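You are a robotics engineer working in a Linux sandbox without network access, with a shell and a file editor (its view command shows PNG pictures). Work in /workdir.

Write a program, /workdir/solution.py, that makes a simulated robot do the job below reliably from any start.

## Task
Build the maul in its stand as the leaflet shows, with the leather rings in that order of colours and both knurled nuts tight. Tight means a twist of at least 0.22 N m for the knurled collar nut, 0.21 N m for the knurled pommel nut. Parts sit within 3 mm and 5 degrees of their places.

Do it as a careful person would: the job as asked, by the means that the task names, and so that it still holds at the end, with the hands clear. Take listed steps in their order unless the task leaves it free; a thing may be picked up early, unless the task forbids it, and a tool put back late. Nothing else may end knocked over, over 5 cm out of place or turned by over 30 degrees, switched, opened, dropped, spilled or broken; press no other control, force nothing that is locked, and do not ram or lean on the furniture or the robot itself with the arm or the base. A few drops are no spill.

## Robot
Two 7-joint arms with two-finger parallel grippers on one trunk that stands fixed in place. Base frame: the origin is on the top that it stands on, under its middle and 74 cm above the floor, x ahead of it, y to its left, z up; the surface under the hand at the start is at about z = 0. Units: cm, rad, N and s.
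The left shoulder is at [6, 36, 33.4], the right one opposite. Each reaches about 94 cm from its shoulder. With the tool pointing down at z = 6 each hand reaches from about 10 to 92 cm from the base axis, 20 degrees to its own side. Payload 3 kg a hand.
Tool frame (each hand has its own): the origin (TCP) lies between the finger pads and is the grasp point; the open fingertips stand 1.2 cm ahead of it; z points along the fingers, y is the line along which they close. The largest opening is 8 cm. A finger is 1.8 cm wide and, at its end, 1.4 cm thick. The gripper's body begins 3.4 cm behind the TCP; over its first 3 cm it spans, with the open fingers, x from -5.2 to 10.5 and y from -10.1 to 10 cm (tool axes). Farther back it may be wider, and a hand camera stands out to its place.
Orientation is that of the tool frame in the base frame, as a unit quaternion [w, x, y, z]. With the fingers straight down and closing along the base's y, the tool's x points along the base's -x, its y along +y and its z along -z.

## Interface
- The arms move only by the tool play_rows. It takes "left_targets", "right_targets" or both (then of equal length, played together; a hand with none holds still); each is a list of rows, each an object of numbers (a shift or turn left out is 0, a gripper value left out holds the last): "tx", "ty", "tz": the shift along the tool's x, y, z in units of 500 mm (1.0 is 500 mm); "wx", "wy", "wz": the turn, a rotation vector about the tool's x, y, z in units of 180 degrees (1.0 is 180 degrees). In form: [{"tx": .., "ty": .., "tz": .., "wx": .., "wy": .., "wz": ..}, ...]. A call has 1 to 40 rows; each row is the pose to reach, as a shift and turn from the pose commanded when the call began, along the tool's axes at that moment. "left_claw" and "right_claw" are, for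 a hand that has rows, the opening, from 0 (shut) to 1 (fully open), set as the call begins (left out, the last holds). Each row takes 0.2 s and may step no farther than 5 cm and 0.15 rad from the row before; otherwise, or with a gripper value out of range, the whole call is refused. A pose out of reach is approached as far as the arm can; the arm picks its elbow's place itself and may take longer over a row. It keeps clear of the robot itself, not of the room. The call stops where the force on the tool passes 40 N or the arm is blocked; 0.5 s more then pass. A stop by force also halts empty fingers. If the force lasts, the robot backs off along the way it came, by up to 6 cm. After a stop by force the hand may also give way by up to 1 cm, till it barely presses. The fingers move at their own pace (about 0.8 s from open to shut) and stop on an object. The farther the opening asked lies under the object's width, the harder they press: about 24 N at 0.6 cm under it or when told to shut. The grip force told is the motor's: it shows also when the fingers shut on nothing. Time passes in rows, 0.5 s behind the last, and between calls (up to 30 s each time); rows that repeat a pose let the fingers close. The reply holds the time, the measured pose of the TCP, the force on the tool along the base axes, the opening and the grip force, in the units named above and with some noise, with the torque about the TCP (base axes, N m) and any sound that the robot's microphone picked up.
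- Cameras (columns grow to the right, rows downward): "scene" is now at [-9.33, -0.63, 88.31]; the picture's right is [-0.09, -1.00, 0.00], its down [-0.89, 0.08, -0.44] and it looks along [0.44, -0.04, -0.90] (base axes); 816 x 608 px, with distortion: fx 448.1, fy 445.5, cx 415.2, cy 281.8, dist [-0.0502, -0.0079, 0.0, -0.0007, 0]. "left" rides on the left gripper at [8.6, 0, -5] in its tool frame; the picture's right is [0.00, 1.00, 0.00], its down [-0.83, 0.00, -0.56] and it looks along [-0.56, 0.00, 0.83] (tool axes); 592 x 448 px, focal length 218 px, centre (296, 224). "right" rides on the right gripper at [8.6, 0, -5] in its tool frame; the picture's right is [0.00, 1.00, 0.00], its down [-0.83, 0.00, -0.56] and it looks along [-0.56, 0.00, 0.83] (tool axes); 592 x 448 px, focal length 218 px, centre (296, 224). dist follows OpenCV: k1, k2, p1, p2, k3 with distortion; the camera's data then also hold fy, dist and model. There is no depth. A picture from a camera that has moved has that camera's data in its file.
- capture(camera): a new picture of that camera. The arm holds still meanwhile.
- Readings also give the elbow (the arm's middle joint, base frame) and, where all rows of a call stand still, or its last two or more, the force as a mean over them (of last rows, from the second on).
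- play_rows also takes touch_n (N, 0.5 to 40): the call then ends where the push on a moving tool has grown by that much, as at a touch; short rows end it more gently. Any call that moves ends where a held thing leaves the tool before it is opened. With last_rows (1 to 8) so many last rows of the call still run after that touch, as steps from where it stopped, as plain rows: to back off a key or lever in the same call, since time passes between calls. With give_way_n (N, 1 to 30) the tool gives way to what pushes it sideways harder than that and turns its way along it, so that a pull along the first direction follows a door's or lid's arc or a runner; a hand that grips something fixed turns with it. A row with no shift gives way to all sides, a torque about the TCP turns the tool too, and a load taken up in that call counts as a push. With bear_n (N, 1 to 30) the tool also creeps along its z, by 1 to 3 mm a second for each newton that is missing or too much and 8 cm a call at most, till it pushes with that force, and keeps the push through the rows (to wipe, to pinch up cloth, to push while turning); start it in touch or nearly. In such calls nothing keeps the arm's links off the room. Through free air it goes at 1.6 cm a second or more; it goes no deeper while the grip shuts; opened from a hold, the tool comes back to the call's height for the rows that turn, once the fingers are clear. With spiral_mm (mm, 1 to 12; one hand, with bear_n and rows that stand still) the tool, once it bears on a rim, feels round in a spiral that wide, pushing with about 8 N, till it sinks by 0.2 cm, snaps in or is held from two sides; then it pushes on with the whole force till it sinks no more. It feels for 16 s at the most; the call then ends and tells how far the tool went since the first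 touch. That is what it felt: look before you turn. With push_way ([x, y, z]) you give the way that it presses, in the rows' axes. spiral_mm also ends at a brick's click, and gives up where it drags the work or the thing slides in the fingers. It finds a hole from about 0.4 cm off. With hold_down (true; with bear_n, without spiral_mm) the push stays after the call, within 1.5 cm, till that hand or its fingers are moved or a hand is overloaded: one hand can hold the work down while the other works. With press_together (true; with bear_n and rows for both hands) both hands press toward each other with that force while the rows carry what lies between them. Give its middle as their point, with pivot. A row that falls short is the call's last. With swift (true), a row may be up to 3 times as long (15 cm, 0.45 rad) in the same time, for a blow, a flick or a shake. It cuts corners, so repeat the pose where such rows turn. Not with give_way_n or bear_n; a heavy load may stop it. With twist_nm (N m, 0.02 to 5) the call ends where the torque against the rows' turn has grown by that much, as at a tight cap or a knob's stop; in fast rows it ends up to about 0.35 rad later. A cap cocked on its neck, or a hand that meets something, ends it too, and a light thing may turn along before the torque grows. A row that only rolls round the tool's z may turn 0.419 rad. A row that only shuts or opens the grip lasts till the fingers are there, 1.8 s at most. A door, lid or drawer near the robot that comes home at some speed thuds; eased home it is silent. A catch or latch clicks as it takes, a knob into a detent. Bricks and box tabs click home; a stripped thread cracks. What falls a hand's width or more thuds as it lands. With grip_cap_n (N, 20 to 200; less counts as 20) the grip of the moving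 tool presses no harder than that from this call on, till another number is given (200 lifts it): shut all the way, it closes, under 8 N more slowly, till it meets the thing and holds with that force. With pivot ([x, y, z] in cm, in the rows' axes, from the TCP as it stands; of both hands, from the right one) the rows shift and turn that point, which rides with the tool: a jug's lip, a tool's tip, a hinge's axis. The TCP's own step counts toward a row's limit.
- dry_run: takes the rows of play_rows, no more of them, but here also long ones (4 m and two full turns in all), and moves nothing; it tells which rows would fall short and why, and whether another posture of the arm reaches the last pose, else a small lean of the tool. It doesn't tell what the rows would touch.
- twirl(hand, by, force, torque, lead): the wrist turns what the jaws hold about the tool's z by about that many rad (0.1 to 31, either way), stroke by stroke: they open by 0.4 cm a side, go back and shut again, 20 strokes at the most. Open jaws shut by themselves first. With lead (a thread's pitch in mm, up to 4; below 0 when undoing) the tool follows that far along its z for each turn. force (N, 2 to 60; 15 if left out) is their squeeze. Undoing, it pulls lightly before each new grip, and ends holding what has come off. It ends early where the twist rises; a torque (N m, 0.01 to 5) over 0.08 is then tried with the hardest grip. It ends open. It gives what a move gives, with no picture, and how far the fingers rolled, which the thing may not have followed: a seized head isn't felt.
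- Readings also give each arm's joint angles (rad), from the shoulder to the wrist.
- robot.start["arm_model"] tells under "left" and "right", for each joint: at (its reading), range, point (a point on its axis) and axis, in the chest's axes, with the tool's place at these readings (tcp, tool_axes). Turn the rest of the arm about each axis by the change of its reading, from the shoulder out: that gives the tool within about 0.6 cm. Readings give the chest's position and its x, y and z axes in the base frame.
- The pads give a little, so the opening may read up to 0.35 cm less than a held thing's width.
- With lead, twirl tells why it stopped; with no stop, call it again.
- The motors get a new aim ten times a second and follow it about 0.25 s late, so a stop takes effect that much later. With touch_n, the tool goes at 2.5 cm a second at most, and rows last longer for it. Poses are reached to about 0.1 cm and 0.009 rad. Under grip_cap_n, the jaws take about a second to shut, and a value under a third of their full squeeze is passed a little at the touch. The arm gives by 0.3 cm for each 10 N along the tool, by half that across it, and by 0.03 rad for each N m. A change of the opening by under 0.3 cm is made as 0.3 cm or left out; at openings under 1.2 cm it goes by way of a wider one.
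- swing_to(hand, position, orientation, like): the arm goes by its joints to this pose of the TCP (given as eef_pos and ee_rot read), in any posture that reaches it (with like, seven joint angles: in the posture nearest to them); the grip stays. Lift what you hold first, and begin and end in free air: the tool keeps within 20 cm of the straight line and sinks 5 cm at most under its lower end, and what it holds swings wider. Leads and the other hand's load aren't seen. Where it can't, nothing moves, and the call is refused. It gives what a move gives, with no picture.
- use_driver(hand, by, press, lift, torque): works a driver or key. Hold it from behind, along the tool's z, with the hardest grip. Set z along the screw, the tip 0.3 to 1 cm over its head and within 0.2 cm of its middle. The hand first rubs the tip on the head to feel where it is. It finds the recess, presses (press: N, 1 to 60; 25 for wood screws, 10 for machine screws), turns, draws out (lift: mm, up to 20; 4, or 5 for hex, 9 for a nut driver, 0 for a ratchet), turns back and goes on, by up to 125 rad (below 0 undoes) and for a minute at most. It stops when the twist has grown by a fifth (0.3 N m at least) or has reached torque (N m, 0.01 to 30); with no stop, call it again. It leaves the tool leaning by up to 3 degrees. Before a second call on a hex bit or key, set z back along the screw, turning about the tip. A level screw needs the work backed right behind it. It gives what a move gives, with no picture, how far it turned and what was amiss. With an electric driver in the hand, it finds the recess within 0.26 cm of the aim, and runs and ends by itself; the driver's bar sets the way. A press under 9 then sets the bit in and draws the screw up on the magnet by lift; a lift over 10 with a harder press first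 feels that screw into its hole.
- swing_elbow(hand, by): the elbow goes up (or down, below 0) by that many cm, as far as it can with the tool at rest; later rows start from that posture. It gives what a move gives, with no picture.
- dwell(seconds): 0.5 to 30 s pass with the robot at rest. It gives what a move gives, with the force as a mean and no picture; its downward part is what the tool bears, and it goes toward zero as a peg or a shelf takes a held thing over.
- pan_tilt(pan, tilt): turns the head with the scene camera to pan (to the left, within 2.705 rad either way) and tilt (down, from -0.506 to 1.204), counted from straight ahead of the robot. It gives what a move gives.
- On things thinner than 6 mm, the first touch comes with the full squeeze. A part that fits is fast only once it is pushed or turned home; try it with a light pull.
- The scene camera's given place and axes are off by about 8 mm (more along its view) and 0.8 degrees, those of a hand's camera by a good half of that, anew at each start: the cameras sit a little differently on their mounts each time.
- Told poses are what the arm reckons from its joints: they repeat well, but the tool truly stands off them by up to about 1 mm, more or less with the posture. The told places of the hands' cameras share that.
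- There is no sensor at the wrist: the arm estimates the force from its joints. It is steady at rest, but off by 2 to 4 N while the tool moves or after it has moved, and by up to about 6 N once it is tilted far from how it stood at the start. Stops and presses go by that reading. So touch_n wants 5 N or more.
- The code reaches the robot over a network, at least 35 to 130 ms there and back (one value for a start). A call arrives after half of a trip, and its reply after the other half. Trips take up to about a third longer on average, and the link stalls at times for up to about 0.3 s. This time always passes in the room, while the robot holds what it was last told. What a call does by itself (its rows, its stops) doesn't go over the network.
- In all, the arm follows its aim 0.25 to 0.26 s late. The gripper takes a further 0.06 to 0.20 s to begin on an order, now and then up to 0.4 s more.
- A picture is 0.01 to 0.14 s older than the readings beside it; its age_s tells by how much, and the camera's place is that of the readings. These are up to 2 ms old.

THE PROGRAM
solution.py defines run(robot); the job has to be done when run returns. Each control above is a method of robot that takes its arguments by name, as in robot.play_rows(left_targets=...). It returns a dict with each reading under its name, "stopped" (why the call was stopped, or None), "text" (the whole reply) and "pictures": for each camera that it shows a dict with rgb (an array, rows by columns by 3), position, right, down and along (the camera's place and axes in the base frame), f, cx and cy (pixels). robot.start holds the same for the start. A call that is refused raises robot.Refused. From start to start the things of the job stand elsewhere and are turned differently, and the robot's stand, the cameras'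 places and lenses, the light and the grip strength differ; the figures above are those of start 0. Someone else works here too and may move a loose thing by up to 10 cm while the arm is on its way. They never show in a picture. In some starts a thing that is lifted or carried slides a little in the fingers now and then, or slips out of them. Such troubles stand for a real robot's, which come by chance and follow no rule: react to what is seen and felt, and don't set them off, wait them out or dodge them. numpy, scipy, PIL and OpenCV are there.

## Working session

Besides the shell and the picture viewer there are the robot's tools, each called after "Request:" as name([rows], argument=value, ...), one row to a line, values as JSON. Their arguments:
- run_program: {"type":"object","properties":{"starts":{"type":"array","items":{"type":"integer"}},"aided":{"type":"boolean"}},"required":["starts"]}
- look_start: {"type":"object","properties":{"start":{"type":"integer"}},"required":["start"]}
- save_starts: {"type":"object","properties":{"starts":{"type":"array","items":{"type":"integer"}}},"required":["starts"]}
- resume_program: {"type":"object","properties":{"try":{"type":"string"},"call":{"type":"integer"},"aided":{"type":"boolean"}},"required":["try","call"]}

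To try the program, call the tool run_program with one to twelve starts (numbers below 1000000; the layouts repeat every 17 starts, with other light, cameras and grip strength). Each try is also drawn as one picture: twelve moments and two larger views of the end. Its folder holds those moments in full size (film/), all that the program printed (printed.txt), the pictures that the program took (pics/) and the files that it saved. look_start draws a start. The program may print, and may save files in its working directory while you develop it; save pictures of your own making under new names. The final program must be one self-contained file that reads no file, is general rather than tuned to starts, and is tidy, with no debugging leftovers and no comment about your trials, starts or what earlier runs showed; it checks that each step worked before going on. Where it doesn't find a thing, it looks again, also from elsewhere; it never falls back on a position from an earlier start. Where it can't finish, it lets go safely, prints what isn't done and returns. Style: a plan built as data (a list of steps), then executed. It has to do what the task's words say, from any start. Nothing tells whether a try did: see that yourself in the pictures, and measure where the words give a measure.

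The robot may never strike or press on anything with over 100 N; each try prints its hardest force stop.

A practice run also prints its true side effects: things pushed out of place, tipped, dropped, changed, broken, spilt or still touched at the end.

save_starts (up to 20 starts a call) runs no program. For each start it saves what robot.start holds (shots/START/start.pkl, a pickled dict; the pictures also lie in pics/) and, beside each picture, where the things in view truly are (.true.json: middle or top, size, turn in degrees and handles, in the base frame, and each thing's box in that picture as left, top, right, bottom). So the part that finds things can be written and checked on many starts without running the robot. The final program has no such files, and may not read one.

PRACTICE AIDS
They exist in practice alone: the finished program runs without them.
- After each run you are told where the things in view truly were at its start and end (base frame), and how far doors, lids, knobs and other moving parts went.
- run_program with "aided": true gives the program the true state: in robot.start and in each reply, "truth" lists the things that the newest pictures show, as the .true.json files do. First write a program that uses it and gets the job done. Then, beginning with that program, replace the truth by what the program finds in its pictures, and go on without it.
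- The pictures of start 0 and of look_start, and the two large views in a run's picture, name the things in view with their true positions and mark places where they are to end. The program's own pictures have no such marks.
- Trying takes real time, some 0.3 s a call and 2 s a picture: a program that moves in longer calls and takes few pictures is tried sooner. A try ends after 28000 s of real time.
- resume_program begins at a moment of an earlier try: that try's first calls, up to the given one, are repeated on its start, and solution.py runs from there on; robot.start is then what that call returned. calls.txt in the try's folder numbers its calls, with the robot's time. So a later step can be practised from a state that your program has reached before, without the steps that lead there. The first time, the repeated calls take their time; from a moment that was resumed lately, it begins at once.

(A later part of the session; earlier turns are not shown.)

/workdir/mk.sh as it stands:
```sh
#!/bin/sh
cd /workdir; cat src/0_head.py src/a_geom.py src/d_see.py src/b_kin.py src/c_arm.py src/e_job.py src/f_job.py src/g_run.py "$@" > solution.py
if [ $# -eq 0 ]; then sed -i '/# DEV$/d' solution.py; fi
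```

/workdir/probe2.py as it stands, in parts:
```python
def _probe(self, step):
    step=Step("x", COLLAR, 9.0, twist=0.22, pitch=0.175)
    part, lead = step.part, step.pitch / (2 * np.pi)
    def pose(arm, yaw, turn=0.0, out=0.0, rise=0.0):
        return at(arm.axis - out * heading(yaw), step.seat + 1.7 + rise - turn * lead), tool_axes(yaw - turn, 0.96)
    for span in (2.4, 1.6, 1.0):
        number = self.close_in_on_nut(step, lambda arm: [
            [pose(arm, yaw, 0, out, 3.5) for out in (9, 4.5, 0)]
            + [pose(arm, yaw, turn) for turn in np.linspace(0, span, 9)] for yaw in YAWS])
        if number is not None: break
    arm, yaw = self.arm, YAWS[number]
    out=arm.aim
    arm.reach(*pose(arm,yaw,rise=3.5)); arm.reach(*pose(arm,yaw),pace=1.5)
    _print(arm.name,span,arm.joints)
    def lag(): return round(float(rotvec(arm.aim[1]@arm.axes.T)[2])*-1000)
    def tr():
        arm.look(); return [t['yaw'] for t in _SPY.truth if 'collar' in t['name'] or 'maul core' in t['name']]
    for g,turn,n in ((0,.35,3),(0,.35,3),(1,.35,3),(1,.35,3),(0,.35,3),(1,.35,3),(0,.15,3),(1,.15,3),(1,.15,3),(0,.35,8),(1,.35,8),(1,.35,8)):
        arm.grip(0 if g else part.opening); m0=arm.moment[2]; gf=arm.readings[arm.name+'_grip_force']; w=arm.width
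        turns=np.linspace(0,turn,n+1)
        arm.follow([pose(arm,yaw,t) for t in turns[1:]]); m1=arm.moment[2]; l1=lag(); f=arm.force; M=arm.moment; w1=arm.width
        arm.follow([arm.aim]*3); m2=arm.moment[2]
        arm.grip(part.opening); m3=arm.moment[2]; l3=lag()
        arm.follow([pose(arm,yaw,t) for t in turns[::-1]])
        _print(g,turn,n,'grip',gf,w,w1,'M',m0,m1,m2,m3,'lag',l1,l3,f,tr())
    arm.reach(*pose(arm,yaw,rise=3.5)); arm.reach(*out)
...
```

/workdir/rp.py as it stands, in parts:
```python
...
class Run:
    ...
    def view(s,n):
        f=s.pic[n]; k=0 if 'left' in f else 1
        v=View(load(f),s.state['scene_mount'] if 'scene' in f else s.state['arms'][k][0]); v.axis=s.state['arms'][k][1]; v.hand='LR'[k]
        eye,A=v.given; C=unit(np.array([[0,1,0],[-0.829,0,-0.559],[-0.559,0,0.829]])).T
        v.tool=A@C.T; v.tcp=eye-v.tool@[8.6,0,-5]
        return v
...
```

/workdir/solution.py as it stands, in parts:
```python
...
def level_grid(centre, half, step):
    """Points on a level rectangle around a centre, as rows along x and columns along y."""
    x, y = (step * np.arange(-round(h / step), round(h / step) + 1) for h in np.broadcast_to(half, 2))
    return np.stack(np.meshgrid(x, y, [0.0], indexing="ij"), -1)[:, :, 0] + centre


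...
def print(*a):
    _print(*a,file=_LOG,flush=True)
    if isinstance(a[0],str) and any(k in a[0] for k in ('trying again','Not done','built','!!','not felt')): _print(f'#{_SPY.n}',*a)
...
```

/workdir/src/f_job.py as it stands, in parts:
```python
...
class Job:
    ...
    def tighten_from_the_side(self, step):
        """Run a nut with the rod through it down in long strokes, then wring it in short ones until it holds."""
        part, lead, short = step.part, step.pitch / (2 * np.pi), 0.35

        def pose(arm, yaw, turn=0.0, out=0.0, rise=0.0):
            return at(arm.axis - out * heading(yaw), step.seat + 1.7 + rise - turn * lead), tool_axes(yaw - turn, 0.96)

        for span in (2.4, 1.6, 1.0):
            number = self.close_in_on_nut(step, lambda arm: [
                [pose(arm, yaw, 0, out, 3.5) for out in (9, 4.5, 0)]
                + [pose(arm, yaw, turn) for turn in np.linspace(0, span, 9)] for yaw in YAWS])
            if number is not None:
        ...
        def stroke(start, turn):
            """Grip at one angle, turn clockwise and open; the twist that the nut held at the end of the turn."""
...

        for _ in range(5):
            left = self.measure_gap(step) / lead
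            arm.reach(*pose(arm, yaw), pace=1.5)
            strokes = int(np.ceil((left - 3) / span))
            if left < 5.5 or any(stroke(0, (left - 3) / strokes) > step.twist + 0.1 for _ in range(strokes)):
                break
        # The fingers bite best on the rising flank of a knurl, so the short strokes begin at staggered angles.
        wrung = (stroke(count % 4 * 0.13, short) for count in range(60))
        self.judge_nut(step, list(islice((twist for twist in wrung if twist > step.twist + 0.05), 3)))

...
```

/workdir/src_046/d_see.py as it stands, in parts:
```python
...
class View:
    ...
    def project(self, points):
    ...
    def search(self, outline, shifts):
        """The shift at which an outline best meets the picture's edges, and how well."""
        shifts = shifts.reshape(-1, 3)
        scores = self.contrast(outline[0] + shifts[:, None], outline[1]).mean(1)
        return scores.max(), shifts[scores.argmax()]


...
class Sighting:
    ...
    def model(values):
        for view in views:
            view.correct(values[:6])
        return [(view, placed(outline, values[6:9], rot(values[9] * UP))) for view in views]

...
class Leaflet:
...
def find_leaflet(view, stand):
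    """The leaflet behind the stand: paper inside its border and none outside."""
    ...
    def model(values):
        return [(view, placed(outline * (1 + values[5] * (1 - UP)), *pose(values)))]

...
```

```bash
cd /workdir && cat src/d_see.py
```

```text
# ---------------------------------------------------------------- outlines
# An outline is an array of edge points and their tangents, shaped (2, points, 3).


def placed(outline, origin, axes=np.eye(3)):
    points, tangents = outline @ axes.T
    return np.array([points + origin, tangents])


def joined(*outlines):
    return np.concatenate(outlines, 1)


def rim(radius, z, count=48):
    return np.array([radius * spokes(count) + z * UP, np.cross(UP, spokes(count))])


def segment(start, end, spacing=0.25):
    start, end = np.array(start, float), np.array(end, float)
    shares = np.linspace(0.12, 0.88, int(np.linalg.norm(end - start) / spacing) + 1)[:, None]
    return np.array([start + shares * (end - start), np.ones_like(shares) * unit(end - start)])


def hexagon(across, z):
    """A level hexagon with one flat facing along x."""
    side = segment([across / 2, -across / 12 ** 0.5, z], [across / 2, across / 12 ** 0.5, z])
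    return joined(*(placed(side, 0, rot(k * np.pi / 3 * UP)) for k in range(6)))


def stand_outline():
    corners = np.array([[1, 1, 0], [-1, 1, 0], [-1, -1, 0], [1, -1, 0]])
    bolts = [placed(rim(0.55, 1.75, 12), corner * [2.2, 4.77, 0]) for corner in corners]
    socket = placed(joined(hexagon(SOCKET_ACROSS, SOCKET_TOP), hexagon(5.4, SOCKET_TOP)), 0, rot(np.pi / 2 * UP))
    return joined(socket, *bolts)


def tip_outline(eye, top):
    """The threaded tip of the rod: its end, its sides and the lower border of its thread."""
    toward = unit(at(eye, 0))
    side, ahead = 0.4 * np.cross(UP, toward), spokes(32) @ toward
    return joined(rim(0.31, top, 32)[:, ahead < -0.3], rim(0.4, top - 1.35, 32)[:, ahead > 0.3],
                  *(segment(s * side + (top - 1.35) * UP, s * side + top * UP, 0.12) for s in (-1, 1)))


def part_outline(part, eye):
    """The edges of a part that show from the eye, all in the part's own axes."""
    pieces = [hexagon(FOOT_ACROSS, 1.0)] if part is CORE else []
    rims = np.array([rim(radius, z) for radius, z in [(0, part.profile[0][1]), *part.profile, (0, part.height)]])
    slopes = np.diff(rims[:, 0], axis=0)
    normals = unit(np.cross(rims[1:, 1], slopes))
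    facing = ((eye - rims[1:, 0]) * normals).sum(-1) > 0
    creased = (normals[:-1] * normals[1:]).sum(-1) < 0.6
    for edge, shows in zip(rims[1:-1], (facing[:-1] != facing[1:]) | facing[:-1] & creased):
        if np.ptp(edge[0, :, 0]) > 2:
            pieces.append(edge[:, shows])
    for face, spoke in np.argwhere(facing != np.roll(facing, 1, 1)):
        pieces.append(segment(rims[face, 0, spoke], rims[face + 1, 0, spoke], 0.25 + part.height / 60))
    if part is POMMEL:
        pieces.append(rims[2][:, facing[1]])
    if part.hole and eye[2] > part.height:
        pieces.append(rim(part.hole, part.height, 20))
    return joined(*pieces)


# ---------------------------------------------------------------- seeing


def tone(rgb):
    """Lightness, red over green and green over blue, on a scale where the light is an offset."""
    return np.log(np.maximum(rgb, 0) + 4) @ np.array([[1 / 3, 1, 0], [1 / 3, -1, 1], [1 / 3, 0, -1]], np.float32)


def likeness(tones, colour):
    """From 1 where the tones match a colour to 0; vivid colours get more leeway."""
    plain, glancing = np.array(colour)
    leeway = 0.07 + 0.12 * np.hypot(plain[1], plain[2]) + np.array([0.16, 0, 0])
    off, sheen = (tones - plain) / leeway, (glancing - plain) / leeway
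    off -= np.clip(off @ sheen / (sheen @ sheen), 0, 1)[..., None] * sheen
    return np.exp(-0.5 * (off ** 2).sum(-1)).astype(np.float32)


class View:
    """A picture and the pose of its camera, corrected by the way the camera sits on its mount."""

    FINGER_ROW = 286

    def __init__(self, picture, mount=np.zeros(6)):
        self.picture = picture
        self.rgb = np.asarray(picture["rgb"], np.float32)
        left, _, right = np.linalg.svd(np.stack([picture[key] for key in ("right", "down", "along")], 1))
        self.given = np.array(picture["position"]), left @ right
        self.eye, self.axes = self.given
        self.correct(mount)

    def correct(self, mount):
        eye, axes = self.given
        self.eye, self.axes = eye + axes @ mount[:3], axes @ rot(mount[3:])

    def project(self, points):
        lens = self.picture
        local = (points - self.eye) @ self.axes
        flat = local[..., :2] / np.maximum(local[..., 2:], 0.1)
        if "dist" in lens:
            square = np.minimum((flat ** 2).sum(-1, keepdims=True), 2)
            flat = flat * (1 + lens["dist"][0] * square + lens["dist"][1] * square ** 2)
        return flat * [lens["f"], lens.get("fy", lens["f"])] + [lens["cx"] - 0.5, lens["cy"] - 0.5]

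    def shows(self, points):
        """Which points lie in the picture, short of a hand's own fingers."""
        pixels = self.project(points)
        height, width = self.rgb.shape[:2]
        return ((pixels > 2) & (pixels < [width - 3, height - 3 if "dist" in self.picture else self.FINGER_ROW])).all(-1)

    def sample(self, pixels):
        maps = np.clip(pixels, -9, 9999).astype(np.float32).reshape(-1, pixels.shape[-2], 2)
        return cv2.remap(self.rgb, maps, None, cv2.INTER_LINEAR).reshape(*pixels.shape[:-1], 3)

    def tones(self, points):
        return tone(self.sample(self.project(points)))

    def light(self, grid, seen):
        """The tone that the mat would have at each point of a level grid, as told by bare mat and wood."""
        tones = self.tones(grid)
        offsets = tones - np.where(tones[..., 1:].sum(-1, keepdims=True) > 0.35, WOOD_TONE, 0)
        light = np.array([4.2, -0.05, 0.02])
        for spread in ([0.7, 0.14, 0.18], [0.4, 0.06, 0.09]):
            bare = seen & (np.abs(offsets - light) < spread).all(-1)
            if bare.sum() > 50:
                light = np.median(offsets[bare], 0)
        blur = 3.0 / gap(grid[0, 0], grid[0, 1])
        weight, shade = (cv2.GaussianBlur(np.float32(bare * values), None, blur)
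                         for values in (1, offsets[..., 0] - light[0]))
        return light + (shade / (weight + 0.05))[..., None] * [1, 0, 0]

    def daylight(self, centre, leaflet=None):
        """The same for the whole bench around a place."""
        grid = level_grid(at(centre, 0), 25, 0.5)
        hidden = leaflet.hides(self.eye, grid) if leaflet else np.False_
        return np.median(self.light(grid, self.shows(grid) & ~hidden), (0, 1))

    def normals(self, points, tangents):
        """Pixels of outline points and the directions across the outline there."""
        pixels = self.project(points)
        along = unit(self.project(points + 0.01 * tangents) - pixels)
        return pixels, along[..., ::-1] * [1, -1]

    def contrast(self, points, tangents):
        """From 0 to 1: how plainly the picture has an edge at each outline point."""
        pixels, across = self.normals(points, tangents)
        colours = np.log([self.sample(pixels + side * across) + 10 for side in (-1, -3, 1, 3)])
        narrow, wide = ((colours[:2] - colours[2:]) ** 2).sum(-1)
        return narrow / (narrow + 0.1 * wide + 0.02)

    def edges(self, outline, reach):
        """The strongest edge within reach pixels across each outline point, and the direction across."""
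        pixels, across = self.normals(*outline)
        steps = np.arange(-reach - 1, reach + 1.01, 0.25)
        lines = pixels[:, None] + steps[:, None] * across[:, None]
        colours = sum(self.sample(lines + side * across[:, None, ::-1] * [1, -1]) for side in (-1, 0, 1))
        slope = np.linalg.norm(colours[:, 8:] - colours[:, :-8], axis=2)
        near = np.abs(np.arange(slope.shape[1]) - slope.argmax(1)[:, None]) < 7
        weights = np.maximum(slope - 0.7 * slope.max(1, keepdims=True), 0) * near + 1e-9
        return pixels + (weights @ steps[4:-4] / weights.sum(1))[:, None] * across, across

    def search(self, outline, shifts):
        """The shift at which an outline best meets the picture's edges, and how well."""
        shifts = shifts.reshape(-1, 3)
        scores = self.contrast(outline[0] + shifts[:, None], outline[1]).mean(1)
        return scores.max(), shifts[scores.argmax()]


def fit(model, guess, spread, reaches=(3, 2, 2)):
    """Refine parameters, known to about their spread, until model's (view, outline) pairs lie on edges.

    Also gives the share of the outline points that then have an edge within a pixel."""
    guess = found = np.array(guess, float)
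    for reach in reaches:
        edges = [view.edges(outline, reach) for view, outline in model(found)]

        def misses(values):
            return np.concatenate([((view.project(outline[0]) - pixels) * across).sum(1)
                                   for (view, outline), (pixels, across) in zip(model(values), edges)])

        def costs(values):
            off = misses(values) * 4 / reach
            return np.append(reach / 4 * np.sign(off) * np.log1p(off ** 2) ** 0.5, 0.5 * (values - guess) / spread)

        found = least_squares(costs, found, x_scale=spread, max_nfev=25).x
    return found, float(np.mean(np.abs(misses(found)) < 1))


@dataclass(eq=False)
class Sighting:
    part: Part
    foot: np.ndarray
    score: float
    yaw: float = 0.0


def examine(view, part, foot, leeway):
    """Fit an upright part's outline within leeway of a foot position."""
    best = Sighting(part, foot, 0.0)
    step = np.linalg.norm(view.eye - foot) / view.picture["f"] * 1.5
    for yaw in np.arange(6) * np.pi / 18 if part is CORE else [0.0]:
        axes = rot(yaw * UP)
        outline = placed(part_outline(part, (view.eye - foot) @ axes), foot, axes)
        _, shift = view.search(outline, level_grid(0, leeway, max(step, leeway / 12)))
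        score, shift = view.search(outline, level_grid(shift, step, step / 3))
        if score > best.score:
            best = Sighting(part, foot + shift, score, yaw)
    return best


def looks_like(view, part, foot, light):
    """From 0 to 1: whether the top has the part's colour, and a hole where it should have one."""
    radius, z = (1.25, 1.0) if part is CORE else (0.65 * part.radius, part.height)
    top, middle = (view.tones(foot + rim(r, z)[0]) for r in (radius, 0.25))
    top = np.median(top, 0)
    dark = (top[0] - np.percentile(middle[:, 0], 20)) / 0.3
    hole = 1.0 if part in (CORE, BLACK) else np.clip(dark if part.hole else 2 - dark, 0, 1)
    return likeness(top - light, part.colour) ** 0.3 * (0.6 + 0.4 * hole)


def find_parts(view, parts, centre, half, leaflet, least):
    """Sightings of loose parts within a rectangle: patches of their colour that also have their outline."""
    step = 0.25
    grid = level_grid(at(centre, 0), half, step)
    light = view.light(grid, view.shows(grid) & ~leaflet.hides(view.eye, grid))
    distance = np.linalg.norm(level_grid(0, 5, step), axis=2)
    sightings = []
    for part in parts:
        radius, z = (FOOT_ACROSS / 2, 1.0) if part is CORE else (part.radius, 0.8 * part.height)
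        tops = grid + z * UP
        seen = view.shows(tops) & ~leaflet.hides(view.eye, tops)
        inside, around = distance < radius, (distance > radius + 0.8) & (distance < radius + 1.8)
        kernel = np.float32(inside / inside.sum() - 0.7 * around / around.sum())
        patch = cv2.filter2D(likeness(view.tones(tops) - light, part.colour) * seen, -1, kernel)
        peaks = np.argwhere((patch == maximum_filter(patch, 13)) & (patch > 0.12) & seen)
        for cell in sorted(map(tuple, peaks), key=lambda cell: -patch[cell])[:9]:
            sighting = examine(view, part, grid[cell], 2.4 if part is HEAD else 1.2)
            sighting.score *= looks_like(view, part, sighting.foot, light[cell])
            sightings.append(sighting)
    kept = []
    for sighting in sorted(sightings, key=lambda sighting: -sighting.score):
        if sighting.score > least and all(gap(sighting.foot, other.foot) > 2.6 for other in kept):
            kept.append(sighting)
    return kept


def find_stand(view, centre, half):
    """Where the stand is: all green, with mat and no paper around it; or None."""
    step = 0.4
    grid = level_grid(at(centre, 1.5), half, step)
    seen = view.shows(grid)
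    tones = view.tones(grid) - view.light(grid, seen)
    size = np.abs(level_grid(0, 9, step))[..., :2]
    inside, near, far = ((size < np.add([3.3, 5.7], margin)).all(-1) for margin in (0, 1, 3))

    def share(image, mask):
        return cv2.filter2D(np.float32(image * seen), -1, np.float32(mask / mask.sum()))

    green = np.clip(-10 * tones[..., 1] - 0.6, 0, 1)
    score = share(green, inside) - share(green + likeness(tones, PAPER), far & ~near)
    score *= np.minimum(2.5 * share(likeness(tones, MAT), far & ~near), 1)
    cell = np.unravel_index(score.argmax(), score.shape)
    return at(grid[cell], 0) if score[cell] > 0.45 else None


def calibrate(views, mount, stand, leeway, known=False):
    """How a camera sits on its mount, where the stand is, and how well the views bear that out."""
    outline = stand_outline()

    def model(values):
        for view in views:
            view.correct(values[:6])
        return [(view, placed(outline, values[6:9], rot(values[9] * UP))) for view in views]

    def misses(values):
        pixels = [view.project(shape[0]) - mark for (view, shape), mark in zip(model(values), marks)]
        return np.append(np.concatenate(pixels) / 10, (values - guess) / spread)

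    guess = np.array([*mount, *stand, 0.0])
    spread = np.array([0.6] * 3 + [0.015] * 3 + ([0.01] * 4 if known else [3, 3, 0.01, 0.01]))
    marks = [view.project(shape[0] + view.search(shape, level_grid(0, leeway, 0.15))[1]) for view, shape in model(guess)]
    found, quality = fit(model, least_squares(misses, guess, x_scale=spread, loss="soft_l1").x, spread, (3, 3, 2, 2))
    return found[:6], at(found[6:8], 0), quality


@dataclass
class Leaflet:
    """The leaning board of instructions, whose drawings must not be taken for parts."""

    edge: np.ndarray  # middle of its lower edge
    yaw: float

    HALF_WIDTH, LENGTH, LEAN = 21.0, 30.6, np.pi / 6

    @property
    def axes(self):
        """Into the board, along its lower edge, and up its slope."""
        return rot(self.yaw * UP) @ rot([0, self.LEAN, 0])

    def hides(self, eye, points):
        eye, points = (eye - self.edge) @ self.axes, (points - self.edge) @ self.axes
        share = eye[0] / np.where(points[..., 0] == eye[0], 1e-6, eye[0] - points[..., 0])
        _, side, up = np.moveaxis(eye + share[..., None] * (points - eye), -1, 0)
        return (share > 0) & (share < 1) & (np.abs(side) < self.HALF_WIDTH + 0.5) & (up > -1) & (up < self.LENGTH + 1)

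    def border(self, margin):
        """Points that lie a margin inside the board's lower edge and the lower ends of its sides."""
        side = self.HALF_WIDTH - margin
        points = [(0, y, margin) for y in np.linspace(-19, 19, 14)]
        points += [(0, y, z) for y in (-side, side) for z in np.linspace(2, 10, 5)]
        return np.array(points) @ self.axes.T + self.edge


def find_leaflet(view, stand):
    """The leaflet behind the stand: paper inside its border and none outside."""
    light = view.daylight(stand)
    places = level_grid(stand + [16, 0, 0], (9, 18), 0.4).reshape(-1, 3)
    options = []
    for yaw in np.linspace(-0.2, 0.2, 17):
        inside, outside = (likeness(view.tones(Leaflet(places[:, None], yaw).border(margin)) - light, PAPER).mean(1)
                           for margin in (0.4, -0.4))
        options.append((np.max(inside - outside), Leaflet(places[np.argmax(inside - outside)], yaw)))
    score, leaflet = max(options, key=lambda option: option[0])
    return leaflet if score > 0.15 else None


def sharpen(view, thing):
    """Fit a sighting to a fraction of a pixel."""
    axes = rot(thing.yaw * UP)
    outline = part_outline(thing.part, (view.eye - thing.foot) @ axes)
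    found, _ = fit(lambda values: [(view, placed(outline, at(values, 0), rot(values[2] * UP)))],
                   [*thing.foot[:2], thing.yaw], np.array([0.5, 0.5, 0.2 if thing.part is CORE else 1e-3]))
    thing.foot, thing.yaw = at(found, 0), found[2]


def find_core_shift(view, foot, axes, shifts):
    """At which shift along its axis the core's tip shows, and how plainly: its sides end there, in an arc."""
    toward = unit(at((view.eye - foot) @ axes, 0))
    side, top = 0.4 * np.cross(UP, toward), CORE.height + 0.1
    arc = rim(0.31, top, 32)[:, spokes(32) @ toward < -0.3]
    below, above = (joined(*(segment(s * side + z * UP, s * side + (z + 0.5) * UP, 0.06) for s in (-1, 1)))
                    for z in (top - 0.7, top))
    moves = (shifts[:, None, None] * UP + np.linspace(-0.4, 0.4, 17)[:, None] * side)[:, :, None] @ axes.T
    scores = sum(sign * view.contrast(points + moves, tangents).mean(-1)
                 for sign, (points, tangents) in zip((1, 1, -1), (placed(o, foot, axes) for o in (arc, below, above))))
    scores = scores.max(1) - 0.2 * np.abs(shifts)
    return shifts[scores.argmax()], scores.max()


def find_held(view, part, foot, axes, tcp, tool, standing):
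    """The pose of a part between the fingers, where it may have slid or swung from the pose expected.

    One picture cannot tell a slide downward from one toward the camera. So a part that still stands on the
    bench is taken to have slid level, and a lifted one downward."""
    if part is CORE:
        outline, play = hexagon(FOOT_ACROSS, 1.0), np.full(3, 0.002)
        if not standing:
            foot = foot + find_core_shift(view, foot, axes, np.arange(-1.2, 0.01, 0.04))[0] * axes[:, 2]
    else:
        outline = part_outline(part, (view.eye - foot) @ axes)
        play = np.array([0.3, 0.1, 0.002] if standing else [0.002, 0.1, 0.3])
    ways = np.array([np.cross(tool[:, 1], UP), tool[:, 1], UP])

    def pose(values):
        turn = rot(values[3] * tool[:, 1])
        return tcp + turn @ (foot - tcp) + values[:3] @ ways, turn @ axes @ rot(values[4] * UP)

    def model(values):
        return [(view, placed(outline * (1 + values[5] * (1 - UP)), *pose(values)))]

    shares = level_grid([0 if standing else -2, 0, 0], 0 if part is CORE else (2.4, 2), 0.2).reshape(-1, 3)
    slides = (shares[:, [0, 1, 0]] * play) @ ways
    options = []
    for swing in np.linspace(-0.45, 0.45, 2 * round(4 * part.grip) + 1):
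        score, shift = view.search(model(np.array([0, 0, 0, swing, 0, 0]))[0][1], slides)
        options.append((score - 0.1 * abs(swing) - 0.03 * np.linalg.norm(shift), [*(ways @ shift), swing, 0, 0]))
    _, guess = max(options, key=lambda option: option[0])
    spread = np.array([*np.maximum(play, [0, 0.03, 0]), 0.1, 0.01 if part is CORE else 1e-3, 0.03])
    return pose(fit(model, guess, spread)[0])


def find_axis(view, outline, axis):
    """Where an outline that belongs on the maul's axis shows, close to where it is expected."""
    _, shift = view.search(placed(outline, axis), level_grid(0, 0.27, 0.03))
    found, _ = fit(lambda values: [(view, placed(outline, at(values, 0)))], (axis + shift)[:2], np.full(2, 0.03), [1.5])
    return at(found, 0)


def find_gap(view, nut, seat):
    """How high a nut on the rod stands over its seat; None if it does not show."""
    outline = placed(part_outline(nut, view.eye - seat - 0.5 * UP), seat)
    aside = np.linspace(-0.2, 0.2, 9)[:, None, None] * unit(np.cross(UP, view.eye - seat))
    _, shift = view.search(outline, aside + np.arange(-0.3, 1.5, 0.04)[:, None] * UP)
    found, quality = fit(lambda values: [(view, placed(outline, values))], shift, np.array([0.01, 0.01, 0.3]), (2, 1.5))
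    return found[2] if quality > 0.4 else None


def sits_at(view, part, foot, leaflet):
    """Whether a view from above shows a part at a place on the maul's axis, by its far edge and its colour."""
    if part is CORE:
        shift, score = find_core_shift(view, foot, np.eye(3), np.arange(-0.2, 1.0, 0.04))
        print("sits", shift, score)  # DEV
        return shift < 0.45 and score > 0.9
    eye = view.eye - foot
    outline = part_outline(part, eye)
    far = (outline[0] @ unit(at(eye, 0)) < 0.2 * part.radius) & (outline[0, :, 2] > part.height / 2)
    beside_rod = np.abs(outline[0] @ unit(np.cross(UP, eye))) > 0.65
    edge, shift = view.search(placed(outline[:, far & beside_rod], foot), level_grid(0, 0.2, 0.04))
    colour = looks_like(view, part, foot + shift, view.daylight(foot, leaflet))
    print("sits", edge, colour)  # DEV
    return edge > 0.55 and colour > 0.4
```

```bash
cd /workdir && cat src/b_kin.py
```

```text
# ---------------------------------------------------------------- kinematics


class Chain:
    """Kinematics of one arm; every method takes one set of joint angles or a batch of them."""

    def __init__(self, model, chest, chest_axes):
        self.ref = np.array(model["at"])
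        self.low, self.high = np.array(model["range"]).T
        self.points = np.array(model["point"]) @ chest_axes + chest
        self.axes = unit(np.array(model["axis"]) @ chest_axes)
        self.tcp = np.array(model["tcp"]) @ chest_axes + chest
        self.tool_ref = (np.array(model["tool_axes"]) @ chest_axes).T
        self.shoulder = self.points[0]
        self.skew = np.cross(np.eye(3), self.axes[:, None])

    def links(self, q):
        """Turn and shift of each link from the reference posture, the fixed base first."""
        angle = (np.asarray(q) - self.ref)[..., None, None]
        own = np.eye(3) + np.sin(angle) * self.skew + (1 - np.cos(angle)) * (self.skew @ self.skew)
        moved = self.points[..., None] - own @ self.points[..., None]
        turns = np.zeros(angle.shape[:-3] + (8, 3, 3)) + np.eye(3)
        shifts = np.zeros(angle.shape[:-3] + (8, 3, 1))
        for j in range(7):
            turns[..., j + 1, :, :] = turns[..., j, :, :] @ own[..., j, :, :]
            shifts[..., j + 1, :, :] = shifts[..., j, :, :] + turns[..., j, :, :] @ moved[..., j, :, :]
        return turns, shifts[..., 0]

    def tool(self, q):
        turns, shifts = self.links(q)
        return turns[..., 7, :, :] @ self.tcp + shifts[..., 7, :], turns[..., 7, :, :] @ self.tool_ref

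    def solve(self, q, pos, axes, rounds):
        """Smallest joint change that brings the tool to a pose; also the miss in cm and the agility."""
        for step in range(rounds + 1):
            turns, shifts = self.links(q)
            tcp = turns[:, 7] @ self.tcp + shifts[:, 7]
            twist = rotvec(axes @ (turns[:, 7] @ self.tool_ref).transpose(0, 2, 1))
            error = np.concatenate([(pos - tcp) / 40, twist], 1)
            spin = (turns[:, :7] @ self.axes[..., None])[..., 0]
            lever = tcp[:, None] - (turns[:, :7] @ self.points[..., None])[..., 0] - shifts[:, :7]
            jacobian = np.concatenate([np.cross(spin, lever) / 40, spin], 2)
            square = jacobian.transpose(0, 2, 1) @ jacobian
            if step == rounds:
                return q, 40 * np.linalg.norm(error, axis=1), np.sqrt(np.abs(np.linalg.det(square)))
            change = (jacobian @ np.linalg.solve(square + 1e-3 * np.eye(6), error[..., None]))[..., 0]
            q = q + change / np.maximum(1, np.abs(change).max(1, keepdims=True) / 0.4)
            middle = (self.low[6] + self.high[6]) / 2
            if rounds > 10:
                q[:, 6] = middle + wrap(q[:, 6] - middle)
                q[:, :6] = np.clip(q[:, :6], self.low[:6] + 0.15, self.high[:6] - 0.15)

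    def slack(self, q):
        """How far the joint nearest to an end stop is from it."""
        return np.minimum(q - self.low, self.high - q).min(-1)

    def seeds(self, pos, count, rng):
        """Elbow-up postures that face each of the given places, from plain to wide-swung."""
        reach = np.repeat(pos - self.shoulder, count, 0)
        spread = np.tile(np.linspace(0, 1, count) ** 0.5, len(pos))[:, None]
        q = rng.uniform(-1, 1, (len(reach), 7)) * spread * [1.4, 0.9, 1.4, 0.6, 1.6, 0.7, 0.0]
        q += [0.0, 0.1, 0.0, 2.2, 0.0, 1.0, -0.8]
        q[:, 0] += np.arctan2(reach[:, 1], reach[:, 0]) * self.axes[0, 2]
        return q

    def body(self):
        """Balls that wrap the arm in its reference posture, as rows of link, centre and radius."""
        shoulder, _, upper_end, elbow, wrist, _, _ = self.points
        upper = unit(upper_end - shoulder)
        fore = self.axes[4] * np.sign(self.axes[4] @ (wrist - elbow))
        side, hinge, tool = self.axes[1], self.axes[3], self.tool_ref[:, 2]
        bend = self.axes[5] * np.sign(self.axes[0, 2])
        roll = self.tcp + ((wrist - self.tcp) @ tool) * tool
        balls = [(0, at(shoulder, z) + [x, y, 0], r) for x, y, z, r in
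                 [(0, 0, 9, 8.9), (0, 0, 1, 8), (-8, 4, 2, 7), (-8, -4, 2, 7), (-6, 0, 8, 7)]]
        balls += [(1, at(shoulder, z), 6.2) for z in (16, 22)]
        for s in (-1, 1):
            balls += [(1, shoulder + s * 7.5 * side, 6.3), (1, shoulder + s * 3.5 * side - 7 * UP, 6.2),
                      (2, shoulder + s * 3.5 * side + 7 * upper, 6.2), (3, elbow + s * 5.5 * hinge, 6.0),
                      (3, (elbow + shoulder + 25 * upper) / 2 + s * 3 * hinge, 6.0),
                      (4, (elbow + wrist - 30 * fore) / 2 + s * 3 * hinge, 6.0)]
        balls += [(2, shoulder + d * upper, 6.2) for d in (13, 19, 25)]
        balls += [(5, wrist - d * fore + s * bend, r) for d, s, r in
                  [(29, 0, 6.2), (23, 0, 6.2), (18, 3.5, 5.5), (12, 7.5, 4.5), (6, 8.5, 4.5), (0, 7.5, 5.8)]]
        balls += [(6, wrist + 0.5 * bend, 5.6), (6, (wrist + roll) / 2, 5.2)]
        balls += [(6, roll + d * tool, 5.0) for d in (-5, -1, 3, 7)]
        hand = [(0, y, z, 3.1) for y in (-7.8, -4, 0, 4, 7.8) for z in (-6, -9)]
        return balls + self.on_tool(hand + [(-3, 0, -7, 2.75), (0, 6, -13, 3.4), (0, -6, -13, 3.4)])

    def on_tool(self, balls):
        return [(7, self.tcp + self.tool_ref @ ball[:3], ball[3]) for ball in balls]

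    def place(self, balls, q):
        """Centres of the balls in each posture, and their radii."""
        link, centres, radii = map(np.array, zip(*balls))
        turns, shifts = self.links(q)
        return np.einsum("...sij,sj->...si", turns[..., link, :, :], centres) + shifts[..., link, :], radii


def ball_gaps(centres, radii, others, other_radii):
    """Smallest gap between two sets of balls, for each posture."""
    square = ((centres ** 2).sum(-1)[..., None] + (others ** 2).sum(-1)[..., None, :]
              - 2 * centres @ np.swapaxes(others, -1, -2))
    return (np.sqrt(np.maximum(square, 0)) - radii[:, None] - other_radii).min((-1, -2))


def find_way(nodes, free):
    """The nodes that lead from the first node to the second by free steps, with corners cut; or none."""
    costs = ((nodes[:, None] - nodes) ** 2).sum(2) + 0.2
    known = set()
    for _ in range(150):
        before = dijkstra(costs, indices=1, return_predecessors=True)[1]
        if before[0] < 0:
            break
        way = [0]
        while way[-1] != 1:
            way.append(before[way[-1]])
        for a, b in set(zip(way, way[1:])) - known:
            known.add((a, b))
            if not free(nodes[a], nodes[b]):
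                costs[a, b] = costs[b, a] = np.inf
        if np.isfinite(costs[way[:-1], way[1:]]).all():
            stops = [0]
            while stops[-1] != 1:
                stops.append(next(b for b in way[::-1] if free(nodes[stops[-1]], nodes[b])))
            return list(nodes[stops[1:]])
    return []


def solid(origin, yaw, faces):
    """A convex body from faces given as (outward normal, a point on the face) in its own axes."""
    turn = rot([0, 0, yaw])
    normals = unit(np.array([face[0] for face in faces], float)) @ turn.T
    points = np.array([face[1] for face in faces], float) @ turn.T + at(origin, 0)
    return normals, (normals * points).sum(1)


class Room:
    """What the arms keep clear of: upright posts (x, y, radius, top) and convex solids."""

    def __init__(self):
        self.posts = {}
        self.solids = {}

    def gaps(self, centres, radii, ignore=()):
        least = np.full(centres.shape[:-1], 50.0)
        for name, (x, y, radius, top) in self.posts.items():
            if name not in ignore:
                out, over = np.hypot(centres[..., 0] - x, centres[..., 1] - y) - radius, centres[..., 2] - top
                outside = np.hypot(np.maximum(out, 0), np.maximum(over, 0))
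                least = np.minimum(least, outside + np.minimum(np.maximum(out, over), 0))
        for name, (normals, offsets) in self.solids.items():
            if name not in ignore:
                least = np.minimum(least, (centres @ normals.T - offsets).max(-1))
        return (least - radii).min(-1)
```

```bash
cd /workdir && sh mk.sh && awk 'length>120{print FILENAME": "FNR": "length": "$0}' src/*.py; python - <<'EOF'
import ast,re,collections
s=open('solution.py').read(); t=ast.parse(s)
words=collections.Counter(re.findall(r'[A-Za-z_][A-Za-z_0-9]*',s))
names=set()
for n in ast.walk(t):
    if isinstance(n,(ast.FunctionDef,ast.ClassDef)): names.add(n.name)
    elif isinstance(n,ast.Name) and isinstance(n.ctx,ast.Store): names.add(n.id)
    elif isinstance(n,ast.alias): names.add(n.asname or n.name)
    elif isinstance(n,ast.Attribute) and isinstance(n.ctx,ast.Store): names.add(n.attr)
    elif isinstance(n,ast.arg): names.add(n.arg)
print('once',[n for n in names if words[n]<2])
attrs=collections.Counter(n.attr for n in ast.walk(t) if isinstance(n,ast.Attribute) and isinstance(n.ctx,ast.Load))
for c in ast.walk(t):
    if isinstance(c,ast.ClassDef):
        for f in c.body:
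            if isinstance(f,ast.FunctionDef) and not attrs[f.name] and not f.name.startswith('__'): print('method',c.name,f.name)
for f in ast.walk(t):
    if isinstance(f,ast.FunctionDef):
        st={n.id for n in ast.walk(f) if isinstance(n,ast.Name) and isinstance(n.ctx,ast.Store)}|{a.arg for a in f.args.args}
        ld={n.id for n in ast.walk(f) if isinstance(n,ast.Name) and isinstance(n.ctx,ast.Load)}
        u=st-ld-{'_','self'}
        if u: print(f.name,u)
EOF
wc solution.py
```

```text
src/d_see.py: 113: 121:         return ((pixels > 2) & (pixels < [width - 3, height - 3 if "dist" in self.picture else self.FINGER_ROW])).all(-1)
src/d_see.py: 285: 121:     marks = [view.project(shape[0] + view.search(shape, level_grid(0, leeway, 0.15))[1]) for view, shape in model(guess)]
src/e_job.py: 122: 122:         self.leaflet = next(filter(None, (find_leaflet(view, self.stand) for view in [scene, *self.arms[0].views])), None)
once ['__str__']
method Arm force
method Job look_around
method Job make_room
method Job insert
method Job thread
method Job tighten_from_the_side
method Job tighten_from_above
look_around {'step'}
make_room {'step'}
 1579  9302 74911 solution.py
```

```bash
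cd /workdir && python - <<'EOF'
def sub(p,a,b):
    s=open(p).read(); assert s.count(a)==1,(p,a); open(p,'w').write(s.replace(a,b))
sub('src/d_see.py','''        return ((pixels > 2) & (pixels < [width - 3, height - 3 if "dist" in self.picture else self.FINGER_ROW])).all(-1)
''','''        bottom = height - 3 if "dist" in self.picture else self.FINGER_ROW
        return ((pixels > 2) & (pixels < [width - 3, bottom])).all(-1)
''')
sub('src/d_see.py','''    marks = [view.project(shape[0] + view.search(shape, level_grid(0, leeway, 0.15))[1]) for view, shape in model(guess)]
''','''    shifts = level_grid(0, leeway, 0.15)
    marks = [view.project(shape[0] + view.search(shape, shifts)[1]) for view, shape in model(guess)]
''')
sub('src/e_job.py','''        self.leaflet = next(filter(None, (find_leaflet(view, self.stand) for view in [scene, *self.arms[0].views])), None)
''','''        leaflets = (find_leaflet(view, self.stand) for view in [scene, *self.arms[0].views])
        self.leaflet = next(filter(None, leaflets), None)
''')
sub('src/c_arm.py','''    @property
    def force(self):
        return np.array(self.readings[self.name + "_force"], float)

''','')
sub('src/f_job.py','''        wrung = (stroke(count % 4 * 0.13, short) for count in range(60))
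''','''        wrung = (stroke(count % 4 * 0.13, 0.35) for count in range(60))
''')
sub('src/f_job.py','''        part, lead, short = step.part, step.pitch / (2 * np.pi), 0.35
''','''        part, lead = step.part, step.pitch / (2 * np.pi)
''')
EOF
cp -r src src_049; sh mk.sh devrun.py; python -c "import ast;ast.parse(open('solution.py').read())"; python -c "print([(n,n%17) for n in range(102,119)])"
```

```text
[(102, 0), (103, 1), (104, 2), (105, 3), (106, 4), (107, 5), (108, 6), (109, 7), (110, 8), (111, 9), (112, 10), (113, 11), (114, 12), (115, 13), (116, 14), (117, 15), (118, 16)]
```

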